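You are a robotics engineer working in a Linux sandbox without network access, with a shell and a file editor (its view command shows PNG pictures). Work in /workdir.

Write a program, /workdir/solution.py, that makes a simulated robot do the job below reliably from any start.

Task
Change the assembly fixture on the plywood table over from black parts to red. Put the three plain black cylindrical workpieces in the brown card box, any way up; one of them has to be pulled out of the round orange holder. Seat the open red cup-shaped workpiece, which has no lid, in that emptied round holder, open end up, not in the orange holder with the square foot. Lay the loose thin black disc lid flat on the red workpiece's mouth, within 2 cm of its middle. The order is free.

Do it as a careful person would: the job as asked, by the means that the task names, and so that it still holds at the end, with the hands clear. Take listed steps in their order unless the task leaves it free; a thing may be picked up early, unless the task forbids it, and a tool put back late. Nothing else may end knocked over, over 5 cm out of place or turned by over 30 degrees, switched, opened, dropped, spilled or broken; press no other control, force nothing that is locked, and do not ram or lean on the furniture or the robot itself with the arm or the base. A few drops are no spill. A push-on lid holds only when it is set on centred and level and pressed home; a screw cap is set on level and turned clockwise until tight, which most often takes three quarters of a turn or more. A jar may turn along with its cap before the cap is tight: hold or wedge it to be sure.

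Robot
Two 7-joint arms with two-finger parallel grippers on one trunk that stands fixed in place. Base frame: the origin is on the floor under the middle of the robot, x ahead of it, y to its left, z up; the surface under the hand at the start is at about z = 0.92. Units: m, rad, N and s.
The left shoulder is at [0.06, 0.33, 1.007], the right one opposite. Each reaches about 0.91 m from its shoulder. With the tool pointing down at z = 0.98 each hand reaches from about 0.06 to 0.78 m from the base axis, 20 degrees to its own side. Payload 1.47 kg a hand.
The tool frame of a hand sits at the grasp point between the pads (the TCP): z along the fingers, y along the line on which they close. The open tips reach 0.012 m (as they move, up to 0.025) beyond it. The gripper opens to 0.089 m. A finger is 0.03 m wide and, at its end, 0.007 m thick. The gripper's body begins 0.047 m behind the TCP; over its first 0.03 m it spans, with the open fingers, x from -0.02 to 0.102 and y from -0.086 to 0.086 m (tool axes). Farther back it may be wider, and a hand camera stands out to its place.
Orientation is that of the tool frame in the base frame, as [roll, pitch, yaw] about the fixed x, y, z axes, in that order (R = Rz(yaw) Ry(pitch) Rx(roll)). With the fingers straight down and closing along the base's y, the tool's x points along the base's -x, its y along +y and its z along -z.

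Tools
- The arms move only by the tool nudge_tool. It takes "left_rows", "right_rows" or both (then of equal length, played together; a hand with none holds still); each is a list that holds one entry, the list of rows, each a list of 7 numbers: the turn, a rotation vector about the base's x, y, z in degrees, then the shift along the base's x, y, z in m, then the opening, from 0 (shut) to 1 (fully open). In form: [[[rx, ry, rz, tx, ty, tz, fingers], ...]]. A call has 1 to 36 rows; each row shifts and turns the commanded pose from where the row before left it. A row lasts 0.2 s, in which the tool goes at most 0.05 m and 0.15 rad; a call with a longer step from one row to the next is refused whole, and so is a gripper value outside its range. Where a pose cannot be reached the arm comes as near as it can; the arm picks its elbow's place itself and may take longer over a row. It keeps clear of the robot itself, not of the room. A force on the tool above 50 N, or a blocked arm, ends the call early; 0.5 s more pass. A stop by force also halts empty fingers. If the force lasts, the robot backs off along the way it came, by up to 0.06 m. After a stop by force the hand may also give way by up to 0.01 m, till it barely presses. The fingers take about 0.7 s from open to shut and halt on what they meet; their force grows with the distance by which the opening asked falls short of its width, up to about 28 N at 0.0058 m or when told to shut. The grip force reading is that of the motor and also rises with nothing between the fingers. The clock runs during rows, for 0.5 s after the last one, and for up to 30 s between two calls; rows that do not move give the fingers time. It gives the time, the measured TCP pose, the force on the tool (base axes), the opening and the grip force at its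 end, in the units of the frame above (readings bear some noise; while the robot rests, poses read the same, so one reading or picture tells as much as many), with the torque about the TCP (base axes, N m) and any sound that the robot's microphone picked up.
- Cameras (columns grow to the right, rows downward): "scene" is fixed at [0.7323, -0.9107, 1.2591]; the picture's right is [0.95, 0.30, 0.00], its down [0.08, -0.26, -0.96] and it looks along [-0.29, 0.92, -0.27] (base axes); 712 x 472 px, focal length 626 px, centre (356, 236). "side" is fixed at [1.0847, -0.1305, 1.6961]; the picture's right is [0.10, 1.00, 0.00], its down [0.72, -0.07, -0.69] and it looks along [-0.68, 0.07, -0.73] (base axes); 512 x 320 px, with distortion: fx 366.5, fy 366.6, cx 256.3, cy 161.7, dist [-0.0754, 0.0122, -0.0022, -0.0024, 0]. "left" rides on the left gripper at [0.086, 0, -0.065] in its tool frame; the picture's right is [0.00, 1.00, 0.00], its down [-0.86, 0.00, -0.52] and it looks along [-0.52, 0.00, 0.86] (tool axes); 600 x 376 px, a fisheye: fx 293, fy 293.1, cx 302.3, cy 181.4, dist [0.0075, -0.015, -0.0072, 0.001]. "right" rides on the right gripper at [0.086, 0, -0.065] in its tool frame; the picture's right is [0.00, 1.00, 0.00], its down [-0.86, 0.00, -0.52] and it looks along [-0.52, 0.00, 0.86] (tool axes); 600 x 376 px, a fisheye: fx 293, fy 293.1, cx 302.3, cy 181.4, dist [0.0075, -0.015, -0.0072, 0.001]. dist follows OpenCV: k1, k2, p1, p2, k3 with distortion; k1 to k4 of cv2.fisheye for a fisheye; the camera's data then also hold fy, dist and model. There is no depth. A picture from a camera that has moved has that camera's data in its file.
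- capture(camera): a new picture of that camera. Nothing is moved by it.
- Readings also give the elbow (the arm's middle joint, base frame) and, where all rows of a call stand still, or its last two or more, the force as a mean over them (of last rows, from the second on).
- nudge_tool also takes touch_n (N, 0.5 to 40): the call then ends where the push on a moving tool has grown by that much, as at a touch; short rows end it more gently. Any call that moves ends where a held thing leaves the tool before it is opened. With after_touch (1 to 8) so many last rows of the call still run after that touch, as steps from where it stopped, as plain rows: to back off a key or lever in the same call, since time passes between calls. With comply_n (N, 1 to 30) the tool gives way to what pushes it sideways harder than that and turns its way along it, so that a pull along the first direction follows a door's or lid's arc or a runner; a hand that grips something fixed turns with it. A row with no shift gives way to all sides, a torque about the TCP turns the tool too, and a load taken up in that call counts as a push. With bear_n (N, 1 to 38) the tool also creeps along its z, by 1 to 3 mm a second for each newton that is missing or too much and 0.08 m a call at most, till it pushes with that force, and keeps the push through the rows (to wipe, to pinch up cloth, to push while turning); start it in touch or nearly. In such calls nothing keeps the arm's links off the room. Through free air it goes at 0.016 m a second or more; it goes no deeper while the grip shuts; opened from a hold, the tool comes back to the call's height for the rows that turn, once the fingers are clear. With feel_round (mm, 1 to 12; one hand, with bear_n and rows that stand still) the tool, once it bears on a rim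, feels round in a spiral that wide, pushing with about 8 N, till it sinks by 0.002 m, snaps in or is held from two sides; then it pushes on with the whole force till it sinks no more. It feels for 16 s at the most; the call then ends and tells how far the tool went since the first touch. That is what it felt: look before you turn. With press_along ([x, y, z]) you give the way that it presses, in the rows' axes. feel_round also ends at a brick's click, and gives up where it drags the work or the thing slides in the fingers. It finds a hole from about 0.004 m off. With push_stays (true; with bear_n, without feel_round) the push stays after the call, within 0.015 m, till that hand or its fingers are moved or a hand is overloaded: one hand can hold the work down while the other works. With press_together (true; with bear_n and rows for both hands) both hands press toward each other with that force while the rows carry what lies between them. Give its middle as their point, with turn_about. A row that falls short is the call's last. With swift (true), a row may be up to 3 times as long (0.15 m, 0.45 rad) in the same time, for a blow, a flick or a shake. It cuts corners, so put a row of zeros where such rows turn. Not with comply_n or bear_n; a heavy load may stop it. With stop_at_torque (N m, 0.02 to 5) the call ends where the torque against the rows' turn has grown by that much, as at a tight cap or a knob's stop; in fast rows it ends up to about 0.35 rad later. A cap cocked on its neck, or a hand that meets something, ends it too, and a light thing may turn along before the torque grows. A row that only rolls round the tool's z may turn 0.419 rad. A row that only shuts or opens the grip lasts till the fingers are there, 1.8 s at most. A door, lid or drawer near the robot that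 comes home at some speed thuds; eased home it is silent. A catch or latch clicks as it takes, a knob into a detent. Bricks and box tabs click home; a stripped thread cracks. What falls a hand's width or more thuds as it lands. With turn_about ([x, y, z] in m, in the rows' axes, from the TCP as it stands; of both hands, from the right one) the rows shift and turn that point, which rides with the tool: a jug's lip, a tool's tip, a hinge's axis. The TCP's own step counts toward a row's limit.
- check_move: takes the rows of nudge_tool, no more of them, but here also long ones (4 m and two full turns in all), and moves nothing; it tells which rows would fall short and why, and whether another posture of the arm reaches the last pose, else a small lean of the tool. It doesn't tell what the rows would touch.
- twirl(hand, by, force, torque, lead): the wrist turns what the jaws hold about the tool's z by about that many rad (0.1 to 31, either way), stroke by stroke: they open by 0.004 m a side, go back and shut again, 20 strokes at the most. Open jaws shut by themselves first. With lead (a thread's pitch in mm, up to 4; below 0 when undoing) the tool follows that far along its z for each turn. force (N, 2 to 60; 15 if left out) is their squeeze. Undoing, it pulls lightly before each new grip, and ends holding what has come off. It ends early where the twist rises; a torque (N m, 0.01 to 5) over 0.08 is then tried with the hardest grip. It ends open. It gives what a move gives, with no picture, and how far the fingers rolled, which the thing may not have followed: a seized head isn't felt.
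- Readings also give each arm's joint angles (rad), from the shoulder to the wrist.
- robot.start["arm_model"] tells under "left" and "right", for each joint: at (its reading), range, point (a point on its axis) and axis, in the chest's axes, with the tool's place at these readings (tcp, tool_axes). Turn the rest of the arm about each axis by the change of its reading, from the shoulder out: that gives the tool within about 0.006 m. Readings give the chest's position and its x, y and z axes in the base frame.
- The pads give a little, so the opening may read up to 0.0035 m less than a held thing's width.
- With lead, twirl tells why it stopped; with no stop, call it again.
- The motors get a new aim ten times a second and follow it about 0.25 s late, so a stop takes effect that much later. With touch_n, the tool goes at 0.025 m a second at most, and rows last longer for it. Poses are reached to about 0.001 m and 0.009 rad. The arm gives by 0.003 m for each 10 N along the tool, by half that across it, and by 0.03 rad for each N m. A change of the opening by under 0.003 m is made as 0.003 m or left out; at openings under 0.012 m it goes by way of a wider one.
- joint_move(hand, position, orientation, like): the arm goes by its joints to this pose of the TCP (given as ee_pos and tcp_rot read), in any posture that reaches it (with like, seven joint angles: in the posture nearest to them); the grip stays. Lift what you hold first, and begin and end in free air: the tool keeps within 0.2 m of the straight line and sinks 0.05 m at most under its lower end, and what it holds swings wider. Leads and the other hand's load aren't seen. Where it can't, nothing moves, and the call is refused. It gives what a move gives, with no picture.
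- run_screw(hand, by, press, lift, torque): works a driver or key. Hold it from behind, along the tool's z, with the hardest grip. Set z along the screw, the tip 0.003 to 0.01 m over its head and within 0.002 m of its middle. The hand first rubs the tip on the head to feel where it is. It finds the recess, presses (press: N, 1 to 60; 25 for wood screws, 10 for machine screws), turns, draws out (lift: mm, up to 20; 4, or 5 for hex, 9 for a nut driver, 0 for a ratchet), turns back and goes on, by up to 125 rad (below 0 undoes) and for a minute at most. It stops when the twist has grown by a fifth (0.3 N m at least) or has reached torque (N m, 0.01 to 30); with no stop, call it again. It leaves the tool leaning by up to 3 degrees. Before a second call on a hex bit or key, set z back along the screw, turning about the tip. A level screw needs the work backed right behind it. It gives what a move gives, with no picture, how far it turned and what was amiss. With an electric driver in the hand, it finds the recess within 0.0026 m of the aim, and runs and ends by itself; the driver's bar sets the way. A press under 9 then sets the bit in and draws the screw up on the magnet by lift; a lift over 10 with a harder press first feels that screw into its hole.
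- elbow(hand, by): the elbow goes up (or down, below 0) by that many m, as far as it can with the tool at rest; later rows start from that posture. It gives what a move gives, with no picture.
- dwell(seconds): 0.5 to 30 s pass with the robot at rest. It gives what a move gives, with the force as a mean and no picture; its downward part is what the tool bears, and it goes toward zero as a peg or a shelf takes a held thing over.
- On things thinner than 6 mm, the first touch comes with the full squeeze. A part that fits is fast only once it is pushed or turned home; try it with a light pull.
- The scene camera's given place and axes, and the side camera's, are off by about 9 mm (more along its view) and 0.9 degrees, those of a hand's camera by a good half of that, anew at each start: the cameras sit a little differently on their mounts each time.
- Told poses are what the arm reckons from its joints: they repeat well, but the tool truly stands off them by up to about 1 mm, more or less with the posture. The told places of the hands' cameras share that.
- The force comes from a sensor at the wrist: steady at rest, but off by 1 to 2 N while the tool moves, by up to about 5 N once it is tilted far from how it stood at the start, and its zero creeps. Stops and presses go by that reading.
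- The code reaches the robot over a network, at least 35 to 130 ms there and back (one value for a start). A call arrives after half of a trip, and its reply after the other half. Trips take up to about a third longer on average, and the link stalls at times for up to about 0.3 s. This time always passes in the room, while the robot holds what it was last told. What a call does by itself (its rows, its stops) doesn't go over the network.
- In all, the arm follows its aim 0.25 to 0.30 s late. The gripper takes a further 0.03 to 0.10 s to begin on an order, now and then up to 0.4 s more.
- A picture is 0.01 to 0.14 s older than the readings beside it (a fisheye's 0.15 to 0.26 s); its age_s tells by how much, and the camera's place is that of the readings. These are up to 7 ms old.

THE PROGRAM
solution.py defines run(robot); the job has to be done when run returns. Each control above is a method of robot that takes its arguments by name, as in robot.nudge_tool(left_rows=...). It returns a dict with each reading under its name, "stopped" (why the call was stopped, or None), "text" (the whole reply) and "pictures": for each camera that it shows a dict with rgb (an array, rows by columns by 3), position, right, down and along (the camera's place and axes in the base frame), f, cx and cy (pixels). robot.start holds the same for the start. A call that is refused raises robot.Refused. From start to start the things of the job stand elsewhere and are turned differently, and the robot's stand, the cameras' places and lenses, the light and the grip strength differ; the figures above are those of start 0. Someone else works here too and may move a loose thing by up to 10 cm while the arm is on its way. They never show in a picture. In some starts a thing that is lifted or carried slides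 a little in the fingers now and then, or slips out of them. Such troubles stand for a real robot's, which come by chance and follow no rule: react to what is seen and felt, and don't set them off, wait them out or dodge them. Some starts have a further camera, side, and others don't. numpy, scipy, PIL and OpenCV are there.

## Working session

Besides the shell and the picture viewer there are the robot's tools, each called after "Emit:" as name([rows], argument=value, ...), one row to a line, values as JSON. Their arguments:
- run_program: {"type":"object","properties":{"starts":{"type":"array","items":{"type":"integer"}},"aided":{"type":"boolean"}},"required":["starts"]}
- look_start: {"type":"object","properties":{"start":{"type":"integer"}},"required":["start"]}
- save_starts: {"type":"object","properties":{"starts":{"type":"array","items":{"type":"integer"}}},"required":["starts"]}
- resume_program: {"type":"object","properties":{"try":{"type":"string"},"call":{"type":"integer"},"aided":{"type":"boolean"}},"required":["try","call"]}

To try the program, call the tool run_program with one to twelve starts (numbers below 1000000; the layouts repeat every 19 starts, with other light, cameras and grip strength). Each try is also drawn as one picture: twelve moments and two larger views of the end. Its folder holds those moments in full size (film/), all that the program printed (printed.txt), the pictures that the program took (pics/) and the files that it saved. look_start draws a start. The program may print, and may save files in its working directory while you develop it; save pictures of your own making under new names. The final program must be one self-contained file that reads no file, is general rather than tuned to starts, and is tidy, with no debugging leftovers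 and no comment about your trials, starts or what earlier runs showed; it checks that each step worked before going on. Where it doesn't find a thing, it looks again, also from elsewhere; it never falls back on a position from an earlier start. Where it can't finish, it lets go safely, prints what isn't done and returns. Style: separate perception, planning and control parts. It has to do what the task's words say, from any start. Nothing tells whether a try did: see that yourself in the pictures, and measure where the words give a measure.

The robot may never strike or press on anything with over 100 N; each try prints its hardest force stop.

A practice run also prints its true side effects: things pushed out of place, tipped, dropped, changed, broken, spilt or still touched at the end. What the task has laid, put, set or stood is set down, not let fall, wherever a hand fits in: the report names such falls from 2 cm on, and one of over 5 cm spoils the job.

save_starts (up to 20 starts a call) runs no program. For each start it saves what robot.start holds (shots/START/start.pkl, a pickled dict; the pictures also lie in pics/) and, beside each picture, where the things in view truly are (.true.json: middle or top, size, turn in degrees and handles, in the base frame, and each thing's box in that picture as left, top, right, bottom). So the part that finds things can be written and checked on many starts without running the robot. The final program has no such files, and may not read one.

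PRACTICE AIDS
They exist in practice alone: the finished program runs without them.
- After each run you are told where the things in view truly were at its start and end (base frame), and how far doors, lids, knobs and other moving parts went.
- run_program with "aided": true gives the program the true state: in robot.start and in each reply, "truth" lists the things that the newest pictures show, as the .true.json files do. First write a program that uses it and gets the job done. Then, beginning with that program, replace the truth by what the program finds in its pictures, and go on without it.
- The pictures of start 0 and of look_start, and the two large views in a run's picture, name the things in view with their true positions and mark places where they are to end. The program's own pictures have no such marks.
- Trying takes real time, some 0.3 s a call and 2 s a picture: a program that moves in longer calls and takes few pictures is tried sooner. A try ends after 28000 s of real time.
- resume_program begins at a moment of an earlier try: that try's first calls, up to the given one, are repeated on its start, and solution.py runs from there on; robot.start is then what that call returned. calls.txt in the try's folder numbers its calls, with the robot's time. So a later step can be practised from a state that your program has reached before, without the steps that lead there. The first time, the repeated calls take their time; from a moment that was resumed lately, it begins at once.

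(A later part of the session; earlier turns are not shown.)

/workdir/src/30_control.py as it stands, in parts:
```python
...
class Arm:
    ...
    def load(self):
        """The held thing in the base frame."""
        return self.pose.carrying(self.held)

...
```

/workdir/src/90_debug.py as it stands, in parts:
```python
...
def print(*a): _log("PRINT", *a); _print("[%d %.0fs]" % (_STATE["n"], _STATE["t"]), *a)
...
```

```bash
cd /workdir && cat src/20_planning.py src/30_control.py
```

```text
# ---------------------------------------------------------------------------- planning

LOOK_Z = TABLE_Z + 0.14         # least height of the empty hand's TCP on its way across the table
CARRY_Z = TABLE_Z + 0.11        # the same with a part, which then clears the box and the holder
CAMERA_PLACE = np.array([0.086, 0, -0.065])
GRIP_GAP = 54 * MM              # opening on the way down round a part
GRIP_DEPTH = 13 * MM            # how far the tips go down a standing workpiece
BOX_GAP = 44 * MM               # opening that lets go in the box
TIPPING_LEAN = -30 * DEG        # of a grip that can then turn the part by a right angle


@dataclass
class Grip:
    """A way to take a part, and what it is for: to use the part, to tip it over, or to shift it."""
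    cost: float
    side: str
    yaw: float
    lean: float
    purpose: str


def outward(side):
    return 1 if side == "left" else -1


def heading(side, position):
    return bearing(position - SHOULDER[side])


def nearer_side(position):
    return min(SHOULDER, key=lambda side: apart(position, SHOULDER[side]))


def all_yaws(side, position):
    return heading(side, position) + np.arange(-135, 136, 7.5) * DEG


def within_reach(side, pose):
    """Whether the wrist is near enough to the shoulder, and the last joint is off its stops."""
    back, out = -pose.frame[:, 2], pose.position - SHOULDER[side]
    wrist = out + 0.247 * back - 0.076 * unit(out - back * (out @ back))
    twist = wrap(tool_yaw(pose.frame) - bearing(out))
    return 0.25 < np.linalg.norm(wrist) < 0.643 and abs(twist) < 155 * DEG


def leaned_into_reach(side, pose):
    """The pose with the wrist leaned toward the shoulder as far as the reach calls for."""
    axis = level(heading(side, pose.position) - np.pi / 2)
    for angle in np.arange(0, 46, 3) * DEG:
        leaned = Pose(pose.position, turn(axis * angle) @ pose.frame)
        if within_reach(side, leaned):
            return leaned
    return pose


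def park_pose(side):
    return Pose(np.array([0.47, 0.46 * outward(side), TABLE_Z + 0.23]), tool_frame(-90 * DEG * outward(side)))


def survey_poses(side, round_number):
    """Poses from which a hand's camera sees its half of the table; each round looks from other places."""
    shift = [(0, 0, 0), (-0.04, 0.05, 0), (0.03, 0.02, -0.02)][round_number % 3]
    looks = [(0.55, 0.36, 0.22, -90), (0.55, 0.17, 0.22, -90), (0.51, -0.02, 0.19, -90), (0.57, 0.24, 0.18, 0),
             (0.51, -0.02, 0.19, 90), (0.55, 0.17, 0.22, 90), (0.55, 0.36, 0.22, 90)]
    return [leaned_into_reach(side, Pose((np.array(look[:3]) + shift) * (1, outward(side), 1) + UP * TABLE_Z,
                                         tool_frame(look[3] * DEG * outward(side)))) for look in looks]


def view_pose(side, target, yaw, z=LOOK_Z, slant=24 * DEG, lean=0.0):
    """The pose at height z that puts the camera on the side yaw of the target, at this slant from above it."""
    frame = leaning_frame(yaw, lean)
    camera = frame @ CAMERA_PLACE
    aside = np.tan(slant) * (z + camera[2] - target[2]) * level(yaw)
    return leaned_into_reach(side, Pose(at_height(target + aside - camera, z), frame))


def across(side, position, yaw, prefer=None):
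    """The yaw at right angles to this one that is nearer to the preferred one, or else twists the wrist less."""
    ahead = heading(side, position)
    twist = 0.0 if prefer is None else np.clip(wrap(prefer - ahead), -50 * DEG, 50 * DEG)
    return min((yaw - np.pi / 2, yaw + np.pi / 2), key=lambda other: abs(wrap(other - ahead) - twist))


def carry_height(table, start, goal):
    """The height of the TCP at which a held part clears what stands along the straight way."""
    way = np.linspace(start, goal, 60)[:, None] + lathe([(radius, 0) for radius in range(0, 60, 4)])
    return max(CARRY_Z, table.tops(way).max() + 0.045)


def crowding(pose, table, others=()):
    """How badly the open hand at this pose is in the way of what stands on the table."""
    tip, half = tip_reach(GRIP_GAP), GRIP_GAP / 2
    sides = np.array([[-1], [1]])
    fingers = pose.to_base(cuboid(np.linspace(-0.018, 0.018, 7), (sides * (half + np.array([0, 0.008, 0.016]))).ravel(),
                                  (tip, tip - 0.02)))
    body = pose.to_base(np.vstack([plane_grid(low, high, 0.006, z).reshape(-1, 3) for low, high, z in (
        ((-0.021, -0.078), (0.022, 0.079), tip - 0.055), ((-0.03, -0.096), (0.031, 0.097), -0.04),
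        ((0.03, -0.045), (0.115, 0.046), -0.04), ((-0.06, -0.06), (0.061, 0.061), -0.1))]))
    cost = 0.3 * (table.tops(fingers) > fingers[:, 2]).sum() + np.sqrt((table.tops(body) > body[:, 2]).sum())
    for other in others:
        room = np.linalg.norm(fingers[:, :2] - other.centre[:2], axis=1).min() - RADIUS
        cost += max(0.0, 8 - room / MM)
    return cost


def pose_cost(side, pose, table, prefer, others=()):
    """Infinite out of reach; else the crowding, and a little for the turn from the preferred yaw."""
    if not (within_reach(side, pose) and within_reach(side, pose.backed(0.03))):
        return np.inf
    ahead = heading(side, pose.position)
    return crowding(pose, table, others) + 0.3 * abs(wrap(tool_yaw(pose.frame) - ahead) - wrap(prefer - ahead))


def is_lying(part):
    return part.tilt > 50 * DEG


def is_right_way_up(part):
    return part.shape is not CUP or part.axis[2] > np.cos(50 * DEG)


def grip_pose(part, yaw, lean=0.0):
    """The pose that grips the part across its diameter, with the camera's side nearest to yaw."""
    axis = part.axis * (1 if part.axis[2] >= 0 else -1)
    closing = level(yaw - np.pi / 2)
    if part.tilt > 6 * DEG:
        slope = unit(np.cross(UP, axis))
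        closing = slope * np.sign(slope @ closing)
    closing = unit(closing - axis * (closing @ axis))
    back = turn(closing * lean) @ (UP if is_lying(part) else axis)
    pad = 6 * MM    # from a fingertip to the spot that holds
    if is_lying(part):
        hold = part.centre + part.axis * (pad if lean else 0)
    elif part.shape is LID:
        hold = part.centre + axis * (pad - LID_EDGE / 2 - LID_BOSS / 2)
    else:
        hold = part.centre + axis * (pad + PIECE_HEIGHT / 2 - GRIP_DEPTH)
    return Pose(hold + back * (tip_reach(2 * RADIUS) - pad), np.c_[np.cross(back, closing), closing, -back])


def choose_grip(side, part, table, others, prefer):
    """The next grip on a part that this hand needs: its own if it can, else one that tips or shifts the part."""
    def best(purpose, sides, leans, ends=(0, np.pi)):
        grips = []
        for hand, lean in itertools.product(sides, leans):
            yaws = bearing(part.axis) + np.array(ends) if part.tilt > 6 * DEG else all_yaws(hand, part.centre)
            wish = prefer if purpose == "use" else heading(hand, part.centre)
            grips += [Grip(pose_cost(hand, grip_pose(part, yaw, lean), table, wish, others) + 3 * abs(lean),
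                           hand, yaw, lean, purpose) for yaw in yaws]
        return min(grips, key=lambda grip: grip.cost)

    if is_right_way_up(part):
        grip = best("use", [side], [0.0])
    else:
        grip = best("tip", SHOULDER, [TIPPING_LEAN], (0,) if is_lying(part) else (0, np.pi))
        grip.cost = grip.cost if grip.cost < 4 else np.inf
    if grip.cost == np.inf:
        grip = best("shift", SHOULDER, [0.0] if part.shape is LID else np.array([0, -12, 12, -24, 24]) * DEG)
    return grip if grip.cost < np.inf else None


def resting_lean(held):
    """The least lean of the tool at which the held thing stands or lies level."""
    return (np.arctan2(held.axis[0], -held.axis[2]) + np.pi / 4) % (np.pi / 2) - np.pi / 4


def resting_pose(held, place, yaw, lean):
    """The pose that sets the held thing down on this place."""
    pose = Pose(np.zeros(3), leaning_frame(yaw, lean))
    thing = pose.carrying(held)
    return pose.shifted(place - at_height(thing.centre, np.vstack(thing.solids())[:, 2].min()))


def choose_free_spot(table, sides, near, reach=0.63):
    """A bare, even place on the table within this distance of these shoulders, not far from near."""
    rating = 2 * np.minimum(table.to_mark, 0.035) + np.minimum(table.to_thing, 0.09)
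    rating -= 0.03 * np.linalg.norm(table.grid[..., :2] - near[:2], axis=2)
    for side in sides:
        distance = np.linalg.norm(table.grid[..., :2] - SHOULDER[side][:2], axis=2)
        rating[(distance < 0.42) | (distance > reach)] = -1
    return table.grid[np.unravel_index(rating.argmax(), rating.shape)]


def choose_rest(side, pose, held, table, taker, tip_over):
    """The pose that sets the held thing on a free spot, from where the taker's hand or a tipping grip can go on."""
    lean = resting_lean(held) + (np.pi / 2 if tip_over else 0)
    thing = Pose(pose.position, leaning_frame(0, lean)).carrying(held)
    if is_right_way_up(thing):
        spot = choose_free_spot(table, {side, taker}, pose.position)
        prefer = tool_yaw(pose.frame)
    else:
        spot = choose_free_spot(table, {side}, pose.position, 0.53)
        prefer = heading(side, spot) - (bearing(thing.axis) if is_lying(thing) else 0)
    poses = [resting_pose(held, spot, yaw, lean) for yaw in all_yaws(side, spot)]
    return min(poses, key=lambda rest: pose_cost(side, rest, table, prefer))


def choose_holder_yaw(side, holder, table):
    """The better of the two tool yaws at which the fingers close through the gaps between the holder's walls."""
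    piece, ahead = seated(PIECE, holder), heading(side, holder.centre)
    costs = {yaw: pose_cost(side, grip_pose(piece, yaw), table, ahead)
             + (0 if within_reach(side, grip_pose(piece, yaw, 22 * DEG).shifted(UP * 0.05)) else 20)
             for yaw in (holder.yaw - np.pi / 2, holder.yaw + np.pi / 2)}
    return min(costs, key=costs.get) if min(costs.values()) < np.inf else None


def entry_pose(held, holder, yaw, tilt, inset, depth):
    """The pose with the held thing tilted away from the camera, its low edge by the top of the wall on that side.

    The low edge is depth under the wall's top, and the thing's flank is inset short of the wall.
    """
    toward = -level(yaw)
    axis = np.cos(tilt) * UP + np.sin(tilt) * toward
    spoke = np.cos(tilt) * toward - np.sin(tilt) * UP
    height = LID_EDGE if held.shape is LID else PIECE_HEIGHT
    overhang = min(max(depth, 0) * np.tan(tilt), height * np.sin(tilt))
    edge = holder.centre + UP * (HOLDER_TOP - depth) + toward * (HOLDER_BORE - inset - overhang)
    frame = leaning_frame(yaw, resting_lean(held) + tilt)
    return Pose(edge - RADIUS * spoke + height / 2 * axis - frame @ held.centre, frame)


def entry_way(held, holder, yaw):
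    """The poses that lead the held thing in between the holder's walls, from just above them.

    It has half a millimetre of play there. So it goes in tilted, with its low edge well inside one wall,
    slides up to that wall, which lines the light holder up with it, and only then swings level.
    """
    tilt, depth = (22 * DEG, 10 * MM) if held.shape is LID else (14 * DEG, 4.5 * MM)
    inset, push, inside = 4 * MM, 1.5 * MM, 8 * MM
    steps = [(tilt, inset, -inside), (tilt, inset, depth), (tilt, -push, depth), (tilt / 2, -push, depth),
             (0, -push, min(depth + MM, inside)), (0, MM, inside)]
    return [entry_pose(held, holder, yaw, *step) for step in steps]


def finger_thickness(height):
    """A finger's thickness at this height over its tip."""
    return np.interp(height / MM, [0, 9, 10, 38, 42, 48, 58, 76], [7, 7, 13, 13, 20, 24, 32, 48]) * MM


def choose_box_slot(box, content, count):
    """A spot and a closing direction, in the box's axes, for the next of count workpieces that are to go in."""
    inner = BOX_HALF[:2] - BOX_WALL
    spots = plane_grid(-inner + RADIUS + MM, inner - RADIUS, 2 * MM, 0).reshape(-1, 3)[:, :2]
    spots, closing = np.vstack([spots, spots]), np.repeat(np.eye(2), len(spots), axis=0)
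    span = BOX_GAP / 2 + finger_thickness(2 * BOX_HALF[2] - BOX_WALL - PIECE_HEIGHT + GRIP_DEPTH)
    room = (inner - abs(spots) - np.where(closing > 0, span, RADIUS)).min(axis=1)
    spots, closing, room = (values[room > MM] for values in (spots, closing, room))
    hand = np.where(closing > 0, BOX_GAP / 2 + finger_thickness(GRIP_DEPTH), FINGER_HALF_WIDTH)

    def room_beside(other):
        to_hand = np.linalg.norm(np.maximum(abs(spots - other) - hand, 0), axis=1) - RADIUS
        return np.minimum(np.linalg.norm(spots - other, axis=1) - 2 * RADIUS, to_hand)

    def best(room, count):
        """The least room in the best run of so many placings, and its first placing."""
        if count <= 1:
            return room.max(), room.argmax()
        return max((min(room[k], best(np.minimum(room, between[k]), count - 1)[0]) + 0.01 * room[k], k)
                   for k in np.flatnonzero(room >= min(2 * MM, room.max())))

    between = [room_beside(spot) for spot in spots]
    for piece in content:
        room = np.minimum(room, room_beside(((piece.centre - box.centre) @ box.frame)[:2]))
    k = best(room, count)[1]
    return np.r_[spots[k], BOX_WALL - BOX_HALF[2]], bearing(closing[k])


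# ---------------------------------------------------------------------------- control

class Mishap(Exception):
    """A step went wrong in a way that a fresh look may mend."""


class Arm:
    """One arm with its gripper and camera."""

    def __init__(self, robot, side):
        self.robot, self.side = robot, side
        self.camera = Camera()
        self.reading = robot.start
        self.aim = self.pose        # as commanded
        self.opening = FULL_GAP
        self.held = None            # in the tool frame
        self.held_look = None       # the same as the camera shows it

    def read(self, name):
        return self.reading[f"{self.side}_{name}"]

    @property
    def pose(self):
        return Pose(np.array(self.read("ee_pos")), Rotation.from_euler("xyz", self.read("tcp_rot")).as_matrix())

    @property
    def gap(self):
        return self.read("finger_gap")

    @property
    def load(self):
        """The held thing in the base frame."""
        return self.pose.carrying(self.held)

    def command(self, control, **arguments):
        try:
            self.reading = control(**arguments)
        except self.robot.Refused as refusal:
            self.aim = self.pose
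            raise Mishap(f"the {self.side} arm refused a move: {refusal}") from None

    def unfold(self, pose):
        """Goes to the pose by the joints, into a posture with the elbow up and the shoulder facing the work."""
        ahead, sign = heading(self.side, pose.position), outward(self.side)
        posture = [-sign * ahead, 0.2, 0, 1.4, 0, 1.3, sign * wrap(tool_yaw(pose.frame) - ahead)]
        self.command(self.robot.joint_move, hand=self.side, position=pose.position.tolist(),
                     orientation=Rotation.from_matrix(pose.frame).as_euler("xyz").tolist(),
                     like=list(map(float, posture)))
        self.aim = self.pose

    def path(self, goal, step):
        """Poses on the straight way to the goal. The tool turns the way that keeps the last joint off its stops."""
        start = self.aim
        ahead = [heading(self.side, pose.position) for pose in (start, goal)]
        twisted = ahead[0] + outward(self.side) * self.read("joint angles")[6]
        yaws = [twisted + wrap(tool_yaw(start.frame) - twisted), ahead[1] + wrap(tool_yaw(goal.frame) - ahead[1])]
        backs = [-start.frame[:, 2], -goal.frame[:, 2]]
        turning = abs(yaws[1] - yaws[0]) + 1.1 * np.linalg.norm(backs[1] - backs[0])
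        count = int(max(np.linalg.norm(goal.position - start.position) / step, turning / min(0.135, 25 * step))) + 1
        return [Pose(start.position + share * (goal.position - start.position),
                     tool_frame(yaws[0] + share * (yaws[1] - yaws[0]), unit(backs[0] + share * (backs[1] - backs[0]))))
                for share in np.arange(1, count + 1) / count]

    def follow(self, share):
        """Corrects the reckoned aim by a share of what the measured pose differs from it."""
        pose, aim = self.pose, self.aim
        self.aim = Pose(aim.position + share * (pose.position - aim.position),
                        turn(share * rotvec(pose.frame @ aim.frame.T)) @ aim.frame)

    def play(self, poses, **options):
        """Runs through the poses. Returns why it was stopped, or None."""
        for first in range(0, len(poses), 36):
            rows = []
            for pose in poses[first:first + 36]:
                rows.append([*(rotvec(pose.frame @ self.aim.frame.T) / DEG).tolist(),
                             *(pose.position - self.aim.position).tolist(), min(1.0, self.opening / FULL_GAP)])
                self.aim = pose
            self.command(self.robot.nudge_tool, **{f"{self.side}_rows": [rows]}, **options)
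            self.follow(1.0 if self.reading["stopped"] else 0.35)
            if self.held and not self.is_gripping():
                name, self.held = self.held.shape.name, None
                raise Mishap(f"the {name} slipped out of the fingers")
            if self.reading["stopped"]:
                return self.reading["stopped"]
        return None

    def move(self, goal, step=0.04):
        stopped = self.play(self.path(goal, step) + [goal])
        if stopped:
            raise Mishap(f"the {self.side} arm was stopped: {stopped}")
        if np.linalg.norm(self.pose.position - goal.position) > 0.01:
            self.aim = self.pose
            raise Mishap(f"the {self.side} arm fell short of its goal")

    def rise(self, z):
        """Goes straight up to this height, if it is lower."""
        if self.aim.position[2] < z - 3 * MM:
            self.move(leaned_into_reach(self.side, self.aim.raised_to(z)), 0.025)

    def travel(self, goal, z=LOOK_Z):
        """Goes up to this height and across, to the goal or to a place over it."""
        self.rise(z)
        self.move(leaned_into_reach(self.side, goal.raised_to(z)))

    def lower(self, goal, step=0.005):
        """Goes slowly to a goal among the things on the table, where nothing should be in the way."""
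        if self.feel(goal, step):
            raise Mishap(f"the {self.side} hand met something on its way")

    def settle(self, goal):
        """Trims the commanded position till the measured one is at the goal."""
        for _ in range(3):
            if np.linalg.norm(goal.position - self.pose.position) < 0.8 * MM:
                break
            self.follow(0.5)
            self.move(goal)

    def feel(self, goal, step=0.004, force=3.0):
        """Goes slowly toward the goal and stops at a touch. True if it touched."""
        return self.play(self.path(goal, step), touch_n=force) is not None

    def set_gap(self, gap):
        self.opening = gap
        self.play([self.aim])

    def is_gripping(self):
        return abs(self.gap - 2 * RADIUS) < 4 * MM

    def grip(self, part):
        self.set_gap(0.0)
        self.play([self.aim])
        if not self.is_gripping():
            raise Mishap(f"the fingers missed the {part.shape.name}")
        self.held = self.pose.gripping(part)
        self.held.centre[1] = 0.0
        self.held_look = fit_held(self.held, self.pose, self.look())

    def release(self, gap):
        """Opens this far and draws the fingers back."""
        self.held = None
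        self.set_gap(gap)
        self.move(self.aim.backed(0.03), 0.01)

    def look(self):
        picture = self.robot.capture(camera=self.side)["pictures"][self.side]
        return View(picture, self.camera, [self.pose.to_base(solid) for solid in finger_solids(self.gap)])

    def look_from(self, pose):
        self.travel(pose)
        return self.look()

    def check_grip(self):
        """Looks whether the held thing has slid or pivoted in the fingers, and gives the view."""
        view = self.look()
        seen = fit_held(self.held_look, self.pose, view)
        if has_slid(self.held_look, seen):
            self.held = replace(seen, centre=self.held.centre + seen.centre - self.held_look.centre)
            self.held_look = seen
        # Between the fingers it counts as where it shows: the camera sees its goal with the same error.
        self.held.centre[1] = seen.centre[1]
        return view

    def park(self):
        if np.linalg.norm(self.aim.position - park_pose(self.side).position) > 0.01:
            self.rise(LOOK_Z)
            self.opening = FULL_GAP
            self.move(park_pose(self.side))
```

```bash
cd /workdir && cat src/40_job.py src/90_debug.py build.sh patch.py
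```

```text
# ---------------------------------------------------------------------------- the job

BLACK_COUNT = 3
ROUNDS = 12


@dataclass
class Scene:
    """What is known of the things on the table."""
    table: Table
    holder: Thing
    box: Thing
    loose: list                                     # parts that are neither in the holder nor in the box
    in_holder: list = field(default_factory=list)   # shapes, from the bottom up
    in_box: list = field(default_factory=list)

    def loose_part(self, shape):
        return best_of([part for part in self.loose if part.shape is shape])

    def undone(self):
        steps = [(len(self.in_box) >= BLACK_COUNT, "the three black workpieces do not all show in the box"),
                 (CUP in self.in_holder, "the red workpiece is not seated in the round holder"),
                 (LID in self.in_holder, "the lid does not lie flat on the red workpiece")]
        return [words for done, words in steps if not done]


class Job:
    def __init__(self, robot):
        self.arms = {side: Arm(robot, side) for side in SHOULDER}
        self.scene = None

    def use(self, side):
        """This arm, with the other one out of its way."""
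        for other in self.arms.values():
            if other.side != side:
                other.park()
        return self.arms[side]

    # ---- looking

    def survey(self, round_number):
        """Looks the whole table over with both hands' cameras, and then into the box and the holder."""
        views = []
        for side in self.arms:
            arm = self.use(side)
            arm.opening = FULL_GAP
            own = [arm.look_from(pose) for pose in survey_poses(side, round_number)]
            if not arm.camera.calibrated:
                calibrate(own)
            views += own
        if round_number < 2 and not all(arm.camera.calibrated for arm in self.arms.values()):
            raise Mishap("the views of the table do not line up")
        table = Table(views)
        holder, box = find_holder(views, table), find_box(views, table)
        if holder is None or box is None:
            raise Mishap("the round holder or the box is not in sight")
        parts = [part for part in find_parts(views, table) if not in_box(box, part.centre)]
        for thing in [holder, box] + parts:
            table.limit_height(thing)
        scene = self.scene = Scene(table, holder, box, parts)
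        self.inspect_box()
        self.inspect_holder()

    def inspect_box(self):
        """Looks straight down into the box."""
        scene = self.scene
        arm = self.use(nearer_side(scene.box.centre))
        ahead = heading(arm.side, scene.box.centre)
        view = arm.look_from(view_pose(arm.side, scene.box.centre, ahead, slant=0.0, lean=25 * DEG))
        scene.box = self.check_box(view)
        scene.in_box = box_content(scene.box, view)

    def check_box(self, view, covers=()):
        """The box as the view shows it, which has to be about where it was."""
        box = fit_box(self.scene.box, [view], covers, spans=(10, 8, 6, 5))
        if box.score < 0.4 or apart(box.centre, self.scene.box.centre) > 0.008:
            raise Mishap("the box is not where it was")
        return box

    def inspect_holder(self):
        """Looks at the holder from the side that the hand works from, and through the gap between its walls."""
        scene = self.scene
        arm = self.use(nearer_side(scene.holder.centre))
        middle, yaw = seated(PIECE, scene.holder).centre, self.holder_yaw()
        views = [arm.look_from(view_pose(arm.side, middle, side)) for side in (yaw, across(arm.side, middle, yaw))]
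        scene.in_holder = holder_content(scene.holder, views[1])
        self.track_holder(views)
        scene.loose = [part for part in scene.loose if not scene.in_holder or apart(part.centre, middle) > 0.012]
        if LID in scene.in_holder:
            lid = refit(seated(LID, scene.holder), views)
            if lid is None or not lies_flat(lid, scene.holder):
                scene.in_holder.remove(LID)
                scene.loose += [lid] if lid else []

    def track_holder(self, views, covers=()):
        scene = self.scene
        holder = fit_holder(scene.holder, views, bool(scene.in_holder), covers)
        if holder.score < 0.5 or apart(holder.centre, scene.holder.centre) > 0.008:
            raise Mishap("the holder is not where it was")
        scene.holder = holder

    def holder_yaw(self):
        scene = self.scene
        yaw = choose_holder_yaw(nearer_side(scene.holder.centre), scene.holder, scene.table)
        if yaw is None:
            raise Mishap("the holder is out of reach")
        return yaw

    def measure(self, part, grip, covers):
        """The part as the hand that is to take it sees it from two sides."""
        arm = self.use(grip.side)
        yaws = across(arm.side, part.centre, grip.yaw, tool_yaw(arm.aim.frame)), grip.yaw
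        views = [arm.look_from(view_pose(arm.side, part.centre, yaw)) for yaw in yaws]
        seen = refit(part, views, covers)
        if seen is None:
            raise Mishap(f"the {part.shape.name} is not where it was")
        return with_mouth(seen, views)

    # ---- taking and putting

    def take(self, part, grip, covers, clearance=0.024):
        """Grips the part after a last look from close above it, and lifts it a little."""
        arm = self.use(grip.side)
        pose = grip_pose(part, grip.yaw, grip.lean)
        arm.opening = GRIP_GAP
        arm.travel(pose.backed(clearance))
        arm.lower(pose.backed(clearance))
        seen = refit(part, [arm.look()], covers)
        if seen is None or np.linalg.norm(seen.centre - part.centre) > 0.004:
            raise Mishap(f"the {part.shape.name} is not where it was")
        if arm.feel(pose, 0.004):
            if np.linalg.norm(arm.pose.position - pose.position) > 0.004:
                raise Mishap(f"the fingers met something beside the {part.shape.name}")
            pose = arm.pose.backed(1.5 * MM)
        arm.settle(pose)
        arm.grip(part)
        arm.move(arm.aim.shifted(UP * clearance), 0.006)
        return arm

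    def carry(self, arm, pose):
        """Carries the held thing to a place over this pose, no higher than the way calls for."""
        arm.travel(pose, carry_height(self.scene.table, arm.pose.position, pose.position))

    def set_down(self, arm, pose, gap, leeway):
        """Lowers the held thing till it touches, at this pose or up to leeway higher, and lets go."""
        near = pose.shifted(UP * 0.009)
        touched = arm.aim.position[2] > near.position[2] and arm.feel(near, 0.005)
        if not (touched or arm.feel(pose.shifted(-UP * 0.012), 0.002)):
            raise Mishap(f"the {arm.held.shape.name} found nothing to stand on")
        if arm.pose.position[2] > pose.position[2] + leeway:
            raise Mishap(f"the {arm.held.shape.name} met something on its way down")
        part = arm.load
        arm.release(gap)
        return part

    def put_aside(self, arm, taker, tip_over=False):
        """Sets the held thing on a free spot of the table."""
        scene = self.scene
        pose = choose_rest(arm.side, arm.pose, arm.held, scene.table, taker, tip_over)
        self.carry(arm, pose)
        part = self.set_down(arm, pose, GRIP_GAP, 0.02)
        return part if is_lying(part) else replace(part, frame=swing(UP * np.sign(part.axis[2])))

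    def fetch(self, side, part, prefer):
        """Gets a loose part into this hand, right way up; it is brought nearer and righted on the way if need be."""
        scene = self.scene
        scene.loose.remove(part)
        scene.table.limit_height(part, part.centre[2] - TABLE_Z - RADIUS)
        for _ in range(6):
            others = neighbours(part, scene.loose + [scene.holder])
            grip = choose_grip(side, part, scene.table, others, prefer)
            if grip:
                part = self.measure(part, grip, others)
                grip = choose_grip(side, part, scene.table, others, prefer)
            if grip is None:
                break
            arm = self.take(part, grip, others)
            arm.check_grip()
            if grip.purpose == "use":
                return arm
            part = self.put_aside(arm, side, tip_over=grip.purpose == "tip")
        raise Mishap(f"the hands cannot get at the {part.shape.name}")

    # ---- the steps

    def box_slot(self, prefer):
        """Where the next black workpiece is to stand in the box, and the tool's yaw there."""
        scene = self.scene
        spot, closing = choose_box_slot(scene.box, scene.in_box, BLACK_COUNT - len(scene.in_box))
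        return spot, across(nearer_side(scene.box.centre), scene.box.centre, scene.box.yaw + closing, prefer)

    def put_in_box(self, arm):
        scene = self.scene
        count = len(scene.in_box)
        spot, yaw = self.box_slot(tool_yaw(arm.aim.frame))
        pose = resting_pose(arm.held, scene.box.centre + scene.box.frame @ spot, yaw, resting_lean(arm.held))
        self.carry(arm, pose)
        self.check_box(arm.look(), [arm.load])
        arm.settle(pose.raised_to(arm.aim.position[2]))
        self.set_down(arm, pose, BOX_GAP, PIECE_HEIGHT + 4 * MM)
        self.inspect_box()
        if len(scene.in_box) <= count:
            raise Mishap("the black workpiece does not show in the box")

    def empty_holder(self):
        scene = self.scene
        grip = Grip(0.0, nearer_side(scene.holder.centre), self.holder_yaw(), 0.0, "use")
        arm = self.take(seated(PIECE, scene.holder), grip, [scene.holder], clearance=0.046)
        scene.in_holder = []
        self.put_in_box(arm)

    def lead_in(self, arm, aside):
        """Leads the held thing into the holder's top, this far aside of where that shows. False if it catches."""
        scene = self.scene
        middle = seated(PIECE, scene.holder).centre
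        self.carry(arm, view_pose(arm.side, middle, self.holder_yaw(), CARRY_Z, slant=15 * DEG))
        self.track_holder([arm.check_grip()], [arm.load])
        first, *rest = (pose.shifted(aside * pose.frame[:, 1])
                        for pose in entry_way(arm.held, scene.holder, self.holder_yaw()))
        self.carry(arm, first)
        arm.lower(first)
        arm.settle(first)
        caught = any(arm.feel(pose, 0.0015) for pose in rest)
        if caught:
            arm.move(arm.aim.shifted(UP * 0.02), 0.005)
        return not caught

    def put_in_holder(self, part):
        """Seats the red workpiece in the holder, or lays the lid on it."""
        scene, shape = self.scene, part.shape
        arm = self.fetch(nearer_side(scene.holder.centre), part, self.holder_yaw())
        if not any(self.lead_in(arm, aside * MM) for aside in (0, -0.7, 0.7)):
            raise Mishap(f"the {shape.name} does not go in between the holder's walls")
        floor = at_height(arm.load.centre, scene.holder.centre[2] + HOLDER_FLOOR)
        floor += UP * (PIECE_HEIGHT + LID_GAP if shape is LID else 0)
        self.set_down(arm, resting_pose(arm.held, floor, self.holder_yaw(), resting_lean(arm.held)), GRIP_GAP, 6 * MM)
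        self.inspect_holder()
        if shape not in scene.in_holder:
            raise Mishap(f"the {shape.name} is not in its place")

    def work(self):
        """Does every step that the things in sight allow."""
        scene = self.scene
        if scene.in_holder == [PIECE]:
            self.empty_holder()
        while len(scene.in_box) < BLACK_COUNT and scene.loose_part(PIECE):
            prefer = self.box_slot(None)[1]
            self.put_in_box(self.fetch(nearer_side(scene.box.centre), scene.loose_part(PIECE), prefer))
        if not scene.in_holder and scene.loose_part(CUP):
            self.put_in_holder(scene.loose_part(CUP))
        if scene.in_holder == [CUP] and scene.loose_part(LID):
            self.put_in_holder(scene.loose_part(LID))
        self.inspect_box()

    def free_hands(self):
        """After a mishap: sets down what is held, and gets the fingers clear."""
        for arm in self.arms.values():
            if arm.held:
                arm.rise(CARRY_Z)
                arm.check_grip()
                self.put_aside(arm, arm.side)
            elif arm.opening == 0:
                arm.release(arm.gap + 6 * MM)
            arm.rise(LOOK_Z)

    def do_round(self, round_number):
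        self.free_hands()
        self.survey(round_number)
        self.work()

    def withdraw(self):
        self.free_hands()
        for arm in self.arms.values():
            arm.park()


def attempt(step, *arguments):
    """Runs the step. False if it went wrong."""
    try:
        step(*arguments)
    except Mishap as mishap:
        print(f"Setback: {mishap}.")
        return False
    return True


def run(robot):
    job = Job(robot)
    for side, arm in job.arms.items():
        attempt(arm.unfold, park_pose(side))
    done = any(attempt(job.do_round, number) and not job.scene.undone() for number in range(ROUNDS))
    clear = any(attempt(job.withdraw) for _ in range(3))
    undone = job.scene.undone() if job.scene else ["the holder and the box were not found"]
    if not (done or undone):
        undone.append("the last look did not confirm the result")
    if not clear:
        undone.append("the hands are not clear")
    print("Not done: " + "; ".join(undone) + "." if undone else "Done.")


# ---- debugging tail (development only)
import pickle as _pk, time as _time, traceback as _tb
np.set_printoptions(precision=1, suppress=True, linewidth=250)
_LOG = []; _REC = []; _STATE = {"n": 0, "t": 0.0, "depth": 0}
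def _fmt(x):
    if isinstance(x, Thing): return "%s%s tilt%.1f@%.0f yaw%.1f s%.2f" % (x.shape.name[:5], x.centre / MM, np.arccos(np.clip(x.axis[2], -1, 1)) / DEG, bearing(x.axis) / DEG, x.yaw / DEG, x.score)
    if isinstance(x, Pose): return "P%s" % (x.position / MM)
    if isinstance(x, Grip): return "Grip(%s %s yaw%.0f lean%.0f cost%.1f)" % (x.side, x.purpose, x.yaw / DEG, x.lean / DEG, x.cost)
    if isinstance(x, Shape): return x.name[:5]
    if isinstance(x, (list, tuple)): return "[" + ", ".join(_fmt(v) for v in x) + "]"
    if isinstance(x, float): return "%.3f" % x
    if isinstance(x, np.ndarray): return str(x / MM)
    return str(x)[:120]
def _log(*a): _LOG.append("%3d %5.1f " % (_STATE["n"], _STATE["t"]) + " ".join(_fmt(x) if not isinstance(x, str) else x for x in a))
def _wrap(name):
    f = globals()[name]
    def g(*a, **k):
        _STATE["depth"] += 1
        try: r = f(*a, **k)
        finally: _STATE["depth"] -= 1
        if _STATE["depth"] == 0: _log(name, r)
        return r
    globals()[name] = g
for _n in ("find_parts find_holder find_box refit fit_holder fit_box holder_content box_content choose_grip choose_box_slot choose_rest carry_height with_mouth fit_held " + globals().get("_MORE", "")).split():
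    if _n in globals(): _wrap(_n)
def _wrapm(name):
    f = getattr(Arm, name)
    def g(self, *a, **k):
        r = f(self, *a, **k)
        _log(self.side[0], name, (self.pose.position - a[0].position) if a and isinstance(a[0], Pose) else "", "->", r, "F", str(np.array(self.read("ft_force"))), "T", str(np.array(self.read("ft_torque")) * 1000), "gap %.1f" % (self.gap / MM), self.pose, self.held or "")
        return r
    setattr(Arm, name, g)
for _n in "feel settle grip".split(): _wrapm(_n)
class _Spy:
    def __init__(s, robot): s._r = robot; s.start = robot.start; s.Refused = robot.Refused; _REC.append(("start", {}, {k: v for k, v in robot.start.items() if k != "pictures"}))
    def __getattr__(s, name):
        def call(**k):
            r = getattr(s._r, name)(**k); _STATE["n"] += 1; _STATE["t"] = r.get("t", _STATE["t"])
            rec = dict(r)
            if "pictures" in r: rec["pictures"] = {c: {kk: v for kk, v in p.items() if kk != "rgb"} for c, p in r["pictures"].items()}
            _REC.append((name, k, rec))
            if r.get("stopped"): _log("STOP", r["stopped"][:150])
            for key in r:
                if "sound" in key and r[key]: _log("SOUND", str(r[key])[:100])
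            return r
        return call
_run = run
ROUNDS = 5
_print = print
def print(*a): _log("PRINT", *a); _print("[%d %.0fs]" % (_STATE["n"], _STATE["t"]), *a)
def run(robot):
    try: _run(_Spy(robot))
    except Exception: _print(_tb.format_exc()[-900:])
    finally:
        open("log.txt", "w").write("\n".join(_LOG) + "\n"); _pk.dump(_REC, open("rec.pkl", "wb"))
#!/bin/bash
cd /workdir
cat src/00_head.py src/10_perception.py src/20_planning.py src/30_control.py src/40_job.py > solution.py
if [ "$1" != "final" ]; then cat src/90_debug.py >> solution.py; fi
python3 -c "import ast;ast.parse(open('solution.py').read())" && wc -l solution.py
def patch(f,*pairs):
    f='/workdir/src/'+f
    s=open(f).read()
    for a,b in zip(pairs[::2],pairs[1::2]):
        assert a in s,(f,a)
        s=s.replace(a,b)
    open(f,'w').write(s)
def between(f,a,b,new):
    f='/workdir/src/'+f
    s=open(f).read(); i=s.index(a); j=s.index(b,i) if b else len(s)
    open(f,'w').write(s[:i]+new+s[j:])
```

```bash
cd /workdir && sed -n 255,345p src/10_perception.py; cat t17.py summ.py; ls runs; ls runs/010* | head -30
```

```text
def outline(view, thing, covers=()):
    """Points on the thing's outline in this view, with their pixels and outward normals."""
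    solids = thing.solids()
    hulls = []
    for solid in solids + [solid for cover in covers for solid in cover.solids()]:
        local = view.local(solid)
        flat = (local[:, :2] / np.maximum(local[:, 2:], 0.02) * view.focal).astype(np.float32)
        order = cv2.convexHull(flat, returnPoints=False)[:, 0]
        hulls.append((solid[order], flat[order]))
    points, ways = [], []
    for k, (corners, flat) in enumerate(hulls[:len(solids)]):
        sides = np.roll(flat, -1, axis=0) - flat
        lengths = np.linalg.norm(sides, axis=1) + 1e-9
        ends = np.r_[0, np.cumsum(lengths)]
        marks = np.arange(1.0, ends[-1], max(2.0, ends[-1] / 250))
        side = np.searchsorted(ends, marks) - 1
        share = ((marks - ends[side]) / lengths[side])[:, None]
        beside = flat[side] + sides[side] * share + 1.5 * sides[side][:, ::-1] * (1, -1) / lengths[side, None]
        free = np.ones(len(marks), bool)
        for _, other in hulls[:k] + hulls[k + 1:]:
            edges, reach = np.roll(other, -1, axis=0) - other, beside[:, None] - other
            free &= (edges[:, 0] * reach[..., 1] - edges[:, 1] * reach[..., 0] < 0).any(axis=1)
        way = (np.roll(corners, -1, axis=0) - corners)[side]
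        points.append((corners[side] + way * share)[free])
        ways.append(way[free])
    points, ways = np.vstack(points), np.vstack(ways)
    if len(points) == 0:
        return points, np.zeros((0, 2)), np.zeros((0, 2))
    pixels = view.project(points)
    along = view.project(points + 1e-4 * ways / np.linalg.norm(ways, axis=1)[:, None]) - pixels
    normals = along[:, ::-1] * (1, -1) / (np.linalg.norm(along, axis=1)[:, None] + 1e-12)
    seen = sample(view.clear, pixels + 2 * normals) > 0.99
    return points[seen], pixels[seen], normals[seen]


def edge_offsets(image, pixels, normals, span):
    """How far along each normal the picture falls most steeply; NaN where it has no edge."""
    steps = np.arange(-span - 2, span + 2.01, 0.25)
    profiles = sample(image, pixels[:, None] + normals[:, None] * steps[:, None], cv2.INTER_CUBIC)
    falls = -4 * gaussian_filter1d(profiles, 2.5, axis=1, order=1)
    best = falls[:, 8:-8].argmax(axis=1) + 8
    before, peak, after = (falls[np.arange(len(best)), best + k] for k in (-1, 0, 1))
    offsets = steps[best] + 0.125 * (before - after) / np.minimum(before - 2 * peak + after, -1e-9)
    return np.where((peak > 0.025) & (peak >= before) & (peak >= after), offsets, np.nan)


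def fit(thing, views, slack, axes=np.eye(3), covers=(), spans=(8, 6, 4, 3, 2, 2)):
    """Moves the thing till its outline lies on the edges in the views.

    slack holds how far its pose may be off: three shifts along the given axes and three turns about them.
    """
    slack = np.asarray(slack, float)
    free = slack > 0
    images = [view.contrast(thing.shape.colour) for view in views]
    moved = np.zeros(free.sum())
    thing = replace(thing, score=0.0)
    for span in spans:
        rates, offsets = [], []
        for view, image in zip(views, images):
            points, pixels, normals = outline(view, thing, covers)
            if len(points) < 10:
                continue
            motions = [np.broadcast_to(axis, points.shape) for axis in axes.T]
            motions += [np.cross(axis, points - thing.centre) for axis in axes.T]
            shifted = view.project(points + 1e-5 * np.array(motions)[free])
            rates.append((((shifted - pixels) * normals).sum(axis=2) * 1e5).T)
            offsets.append(edge_offsets(image, pixels, normals, span))
        if not rates:
            return replace(thing, score=0.0)
        rates, offsets = np.vstack(rates) * slack[free], np.concatenate(offsets)
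        found = np.isfinite(offsets)
        rates, offsets, step = rates[found], offsets[found], np.zeros(len(moved))
        for _ in range(6):
            weights = 0.3 / (1 + ((offsets - rates @ step) / (span / 4)) ** 2)
            step = np.linalg.solve(rates.T @ (rates * weights[:, None]) + np.eye(len(step)),
                                   rates.T @ (weights * offsets) - moved)
        moved += step
        change = np.zeros(6)
        change[free] = step * slack[free]
        thing = Thing(thing.shape, thing.centre + axes @ change[:3], turn(axes @ change[3:]) @ thing.frame,
                      float((abs(offsets - rates @ step) < 0.45 * span).sum() / len(found)))
    return thing


def sees(view, point, margin=RADIUS, reach=0.45):
    """Whether the view shows this point and its surroundings, from near enough."""
    around = point + margin * np.array([[0, 0, 0], [1, 0, 0], [-1, 0, 0], [0, 1, 0], [0, -1, 0]])
    return np.linalg.norm(point - view.position) < reach and sample(view.clear, view.project(around)).mean() > 0.7


import pickle,numpy as np,glob,sys
np.set_printoptions(precision=2,suppress=True,linewidth=200)
for run in sorted(glob.glob('/workdir/runs/'+sys.argv[1])):
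    rec=pickle.load(open(run+'/rec.pkl','rb'))
    for s in ('left','right'):
        J=np.array([r[s+'_joint angles'] for n,k,r in rec[3:] if s+'_joint angles' in r]); E=np.array([r[s+'_elbow'] for n,k,r in rec[3:] if s+'_elbow' in r])
        print(run[14:],s[0],'j1 %.2f..%.2f j2 %.2f..%.2f j3 %.2f..%.2f j4min %.2f j5 %.2f..%.2f j7 %.2f..%.2f elbow z>%.2f'%(J[:,0].min(),J[:,0].max(),J[:,1].min(),J[:,1].max(),J[:,2].min(),J[:,2].max(),J[:,3].min(),J[:,4].min(),J[:,4].max(),J[:,6].min(),J[:,6].max(),E[:,2].min()))
import sys,glob,re,pickle,numpy as np
for run in sorted(glob.glob('/workdir/runs/'+sys.argv[1]),key=lambda r:(r.split('_')[-2],int(r.split('start')[-1]))):
    log=open(run+'/log.txt').read().splitlines(); out=[]
    for i,l in enumerate(log):
        if 'fit_holder' in l and 'fit_held' in log[i-1]:
            after=[x for x in log[i+1:i+16] if 'feel' in x]
            k=[j for j,x in enumerate(after[:6]) if 'True' in x]
            out.append(('lid' if 'lid' in log[i-1] else 'cup')+('!%d'%k[0] if k else ''))
    held=[(l.split()[0],l.split('fit_held ')[1]) for l in log if 'fit_held' in l]
    sl=[]; last=None
    for l in log:
        m=re.search(r'gap \S+ P\[[^]]*\] (\D+)\[([^]]*)\] tilt(\S+)@',l)
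        if ' grip ' in l: last=None
        if m:
            v=np.array(list(map(float,m.group(2).split()))+[float(m.group(3))])
            if last is not None and abs(v-last)[[0,2,3]].max()>0.5: sl.append('%s:%s%s'%(l.split()[0],m.group(1),(v-last).round(1)))
            last=v
    snd=[l.split()[0]+':'+l.split('SOUND')[1][:30] for l in log if 'SOUND' in l]
    print(run.split('/')[-1],' '.join(out),'SLID' if sl else '',*sl,*snd)
002_start0
003_start0
004_start0
005_start1
005_start10
005_start13
005_start2
005_start3
005_start4
005_start5
005_start6
005_start7
005_start8
006_start0
007_start1
007_start2
007_start3
008_start0
008_start2
008_start4
009_start10
009_start5
009_start6
009_start7
009_start8
009_start9
010_start10
010_start11
010_start12
010_start13
010_start14
010_start15
010_start16
010_start17
010_start18
010_start9
runs/010_start10:
calls.txt
cams.pkl
film
film.png
log.txt
pics
printed.txt
rec.pkl
solution.py

runs/010_start11:
calls.txt
cams.pkl
film
film.png
log.txt
pics
printed.txt
rec.pkl
solution.py

runs/010_start12:
calls.txt
cams.pkl
film
film.png
log.txt
pics
printed.txt
```

```bash
cd /workdir && python3 t17.py '010*' && python3 - <<'E'
import pickle,glob,numpy as np
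np.set_printoptions(precision=2,suppress=True,linewidth=200)
for run in sorted(glob.glob('runs/010*'))[:4]:
    rec=pickle.load(open(run+'/rec.pkl','rb'))
    print(run,[ (n,k.get('hand'),round(r['t'],1)) for n,k,r in rec[1:3]], np.array(rec[2][2]['left_joint angles']),np.array(rec[2][2]['right_joint angles']))
    print('  end',np.array(rec[-1][2]['left_joint angles']),np.array(rec[-1][2]['right_joint angles']), rec[-1][2]['t'])
E
```

```text
010_start10 l j1 -0.13..0.96 j2 -0.25..0.62 j3 -0.97..0.37 j4min 0.94 j5 -0.21..0.33 j7 -1.85..2.25 elbow z>1.22
010_start10 r j1 -0.34..0.84 j2 -0.31..0.77 j3 -0.71..0.70 j4min 0.74 j5 -0.41..0.34 j7 -2.27..2.26 elbow z>1.18
010_start11 l j1 -0.16..0.58 j2 -0.15..0.40 j3 -0.46..0.41 j4min 1.13 j5 -0.15..0.07 j7 -1.85..2.27 elbow z>1.26
010_start11 r j1 -0.36..0.70 j2 -0.30..0.77 j3 -0.52..0.71 j4min 0.66 j5 -0.33..0.26 j7 -2.24..2.27 elbow z>1.18
010_start12 l j1 -0.15..0.70 j2 -0.16..0.63 j3 -0.61..0.39 j4min 0.92 j5 -0.15..0.24 j7 -1.85..2.27 elbow z>1.21
010_start12 r j1 -0.41..0.83 j2 -0.32..0.77 j3 -0.49..0.72 j4min 0.72 j5 -0.42..0.20 j7 -2.23..2.33 elbow z>1.18
010_start13 l j1 -0.14..0.88 j2 -0.22..0.54 j3 -0.89..0.39 j4min 1.10 j5 -0.16..0.27 j7 -2.25..2.26 elbow z>1.24
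010_start13 r j1 -0.30..2.25 j2 -0.83..0.64 j3 -2.11..0.41 j4min 0.89 j5 -0.75..0.53 j7 -2.38..2.26 elbow z>1.21
010_start14 l j1 -0.15..1.66 j2 -1.00..0.61 j3 -1.35..0.39 j4min 0.94 j5 -0.91..0.40 j7 -1.85..2.26 elbow z>1.19
010_start14 r j1 -0.28..3.07 j2 -1.40..0.77 j3 -2.07..0.54 j4min 0.58 j5 -1.43..0.49 j7 -2.33..2.64 elbow z>1.09
010_start15 l j1 -0.14..0.57 j2 -0.13..0.40 j3 -0.35..0.38 j4min 1.13 j5 -0.15..0.01 j7 -1.84..2.27 elbow z>1.26
010_start15 r j1 -1.22..0.70 j2 -0.36..0.95 j3 -0.25..1.33 j4min 0.65 j5 -0.67..0.31 j7 -2.04..2.38 elbow z>1.15
010_start16 l j1 -0.14..0.73 j2 -0.15..0.65 j3 -0.63..0.38 j4min 0.88 j5 -0.14..0.20 j7 -1.85..2.26 elbow z>1.21
010_start16 r j1 -0.26..1.95 j2 -0.81..0.73 j3 -1.76..0.65 j4min 0.85 j5 -0.74..0.72 j7 -2.49..2.26 elbow z>1.20
010_start17 l j1 -0.14..0.56 j2 -0.14..0.40 j3 -0.47..0.39 j4min 1.13 j5 -0.14..0.09 j7 -1.85..2.26 elbow z>1.26
010_start17 r j1 -0.29..1.69 j2 -0.72..0.83 j3 -1.52..0.41 j4min 0.73 j5 -0.65..0.71 j7 -2.47..2.26 elbow z>1.18
010_start18 l j1 -0.15..0.56 j2 -0.13..0.40 j3 -0.34..0.40 j4min 1.13 j5 -0.16..0.01 j7 -1.84..2.26 elbow z>1.26
010_start18 r j1 -0.27..1.23 j2 -0.39..0.79 j3 -0.81..0.59 j4min 0.63 j5 -0.39..0.25 j7 -2.04..2.27 elbow z>1.18
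010_start9 l j1 -0.15..0.62 j2 -0.18..0.51 j3 -0.52..0.39 j4min 1.10 j5 -0.15..0.10 j7 -1.85..2.26 elbow z>1.24
010_start9 r j1 -0.27..0.88 j2 -0.32..0.78 j3 -0.88..0.54 j4min 0.70 j5 -0.36..0.40 j7 -2.31..2.26 elbow z>1.18
runs/010_start10 [('joint_move', 'left', 2.6), ('joint_move', 'right', 5.1)] [-0.25 -0.12 -0.05  1.65 -0.01  1.62 -1.87] [-0.28 -0.12 -0.03  1.65 -0.    1.62 -1.88]
  end [ 0.83 -0.25 -0.96  1.65 -0.2   1.64 -1.7 ] [ 0.5  -0.17 -0.71  1.65 -0.11  1.62 -1.78] 401.2
runs/010_start11 [('joint_move', 'left', 1.8), ('joint_move', 'right', 4.3)] [-0.29 -0.13 -0.02  1.65 -0.    1.62 -1.87] [-0.28 -0.13 -0.03  1.66 -0.01  1.61 -1.87]
  end [ 0.21 -0.15 -0.46  1.66 -0.07  1.61 -1.82] [ 0.28 -0.15 -0.52  1.66 -0.07  1.61 -1.81] 316.8
runs/010_start12 [('joint_move', 'left', 2.6), ('joint_move', 'right', 5.0)] [-0.27 -0.13 -0.03  1.65 -0.01  1.61 -1.87] [-0.27 -0.12 -0.04  1.65 -0.    1.62 -1.87]
  end [ 0.38 -0.16 -0.61  1.66 -0.09  1.61 -1.8 ] [ 0.24 -0.14 -0.49  1.64 -0.07  1.62 -1.82] 308.3
runs/010_start13 [('joint_move', 'left', 2.7), ('joint_move', 'right', 5.1)] [-0.27 -0.13 -0.04  1.65 -0.    1.61 -1.87] [-0.3  -0.12 -0.01  1.65  0.    1.62 -1.88]
  end [ 0.72 -0.22 -0.89  1.65 -0.16  1.62 -1.73] [ 1.26 -0.53 -1.12  1.63 -0.48  1.74 -1.47] 400.2
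```

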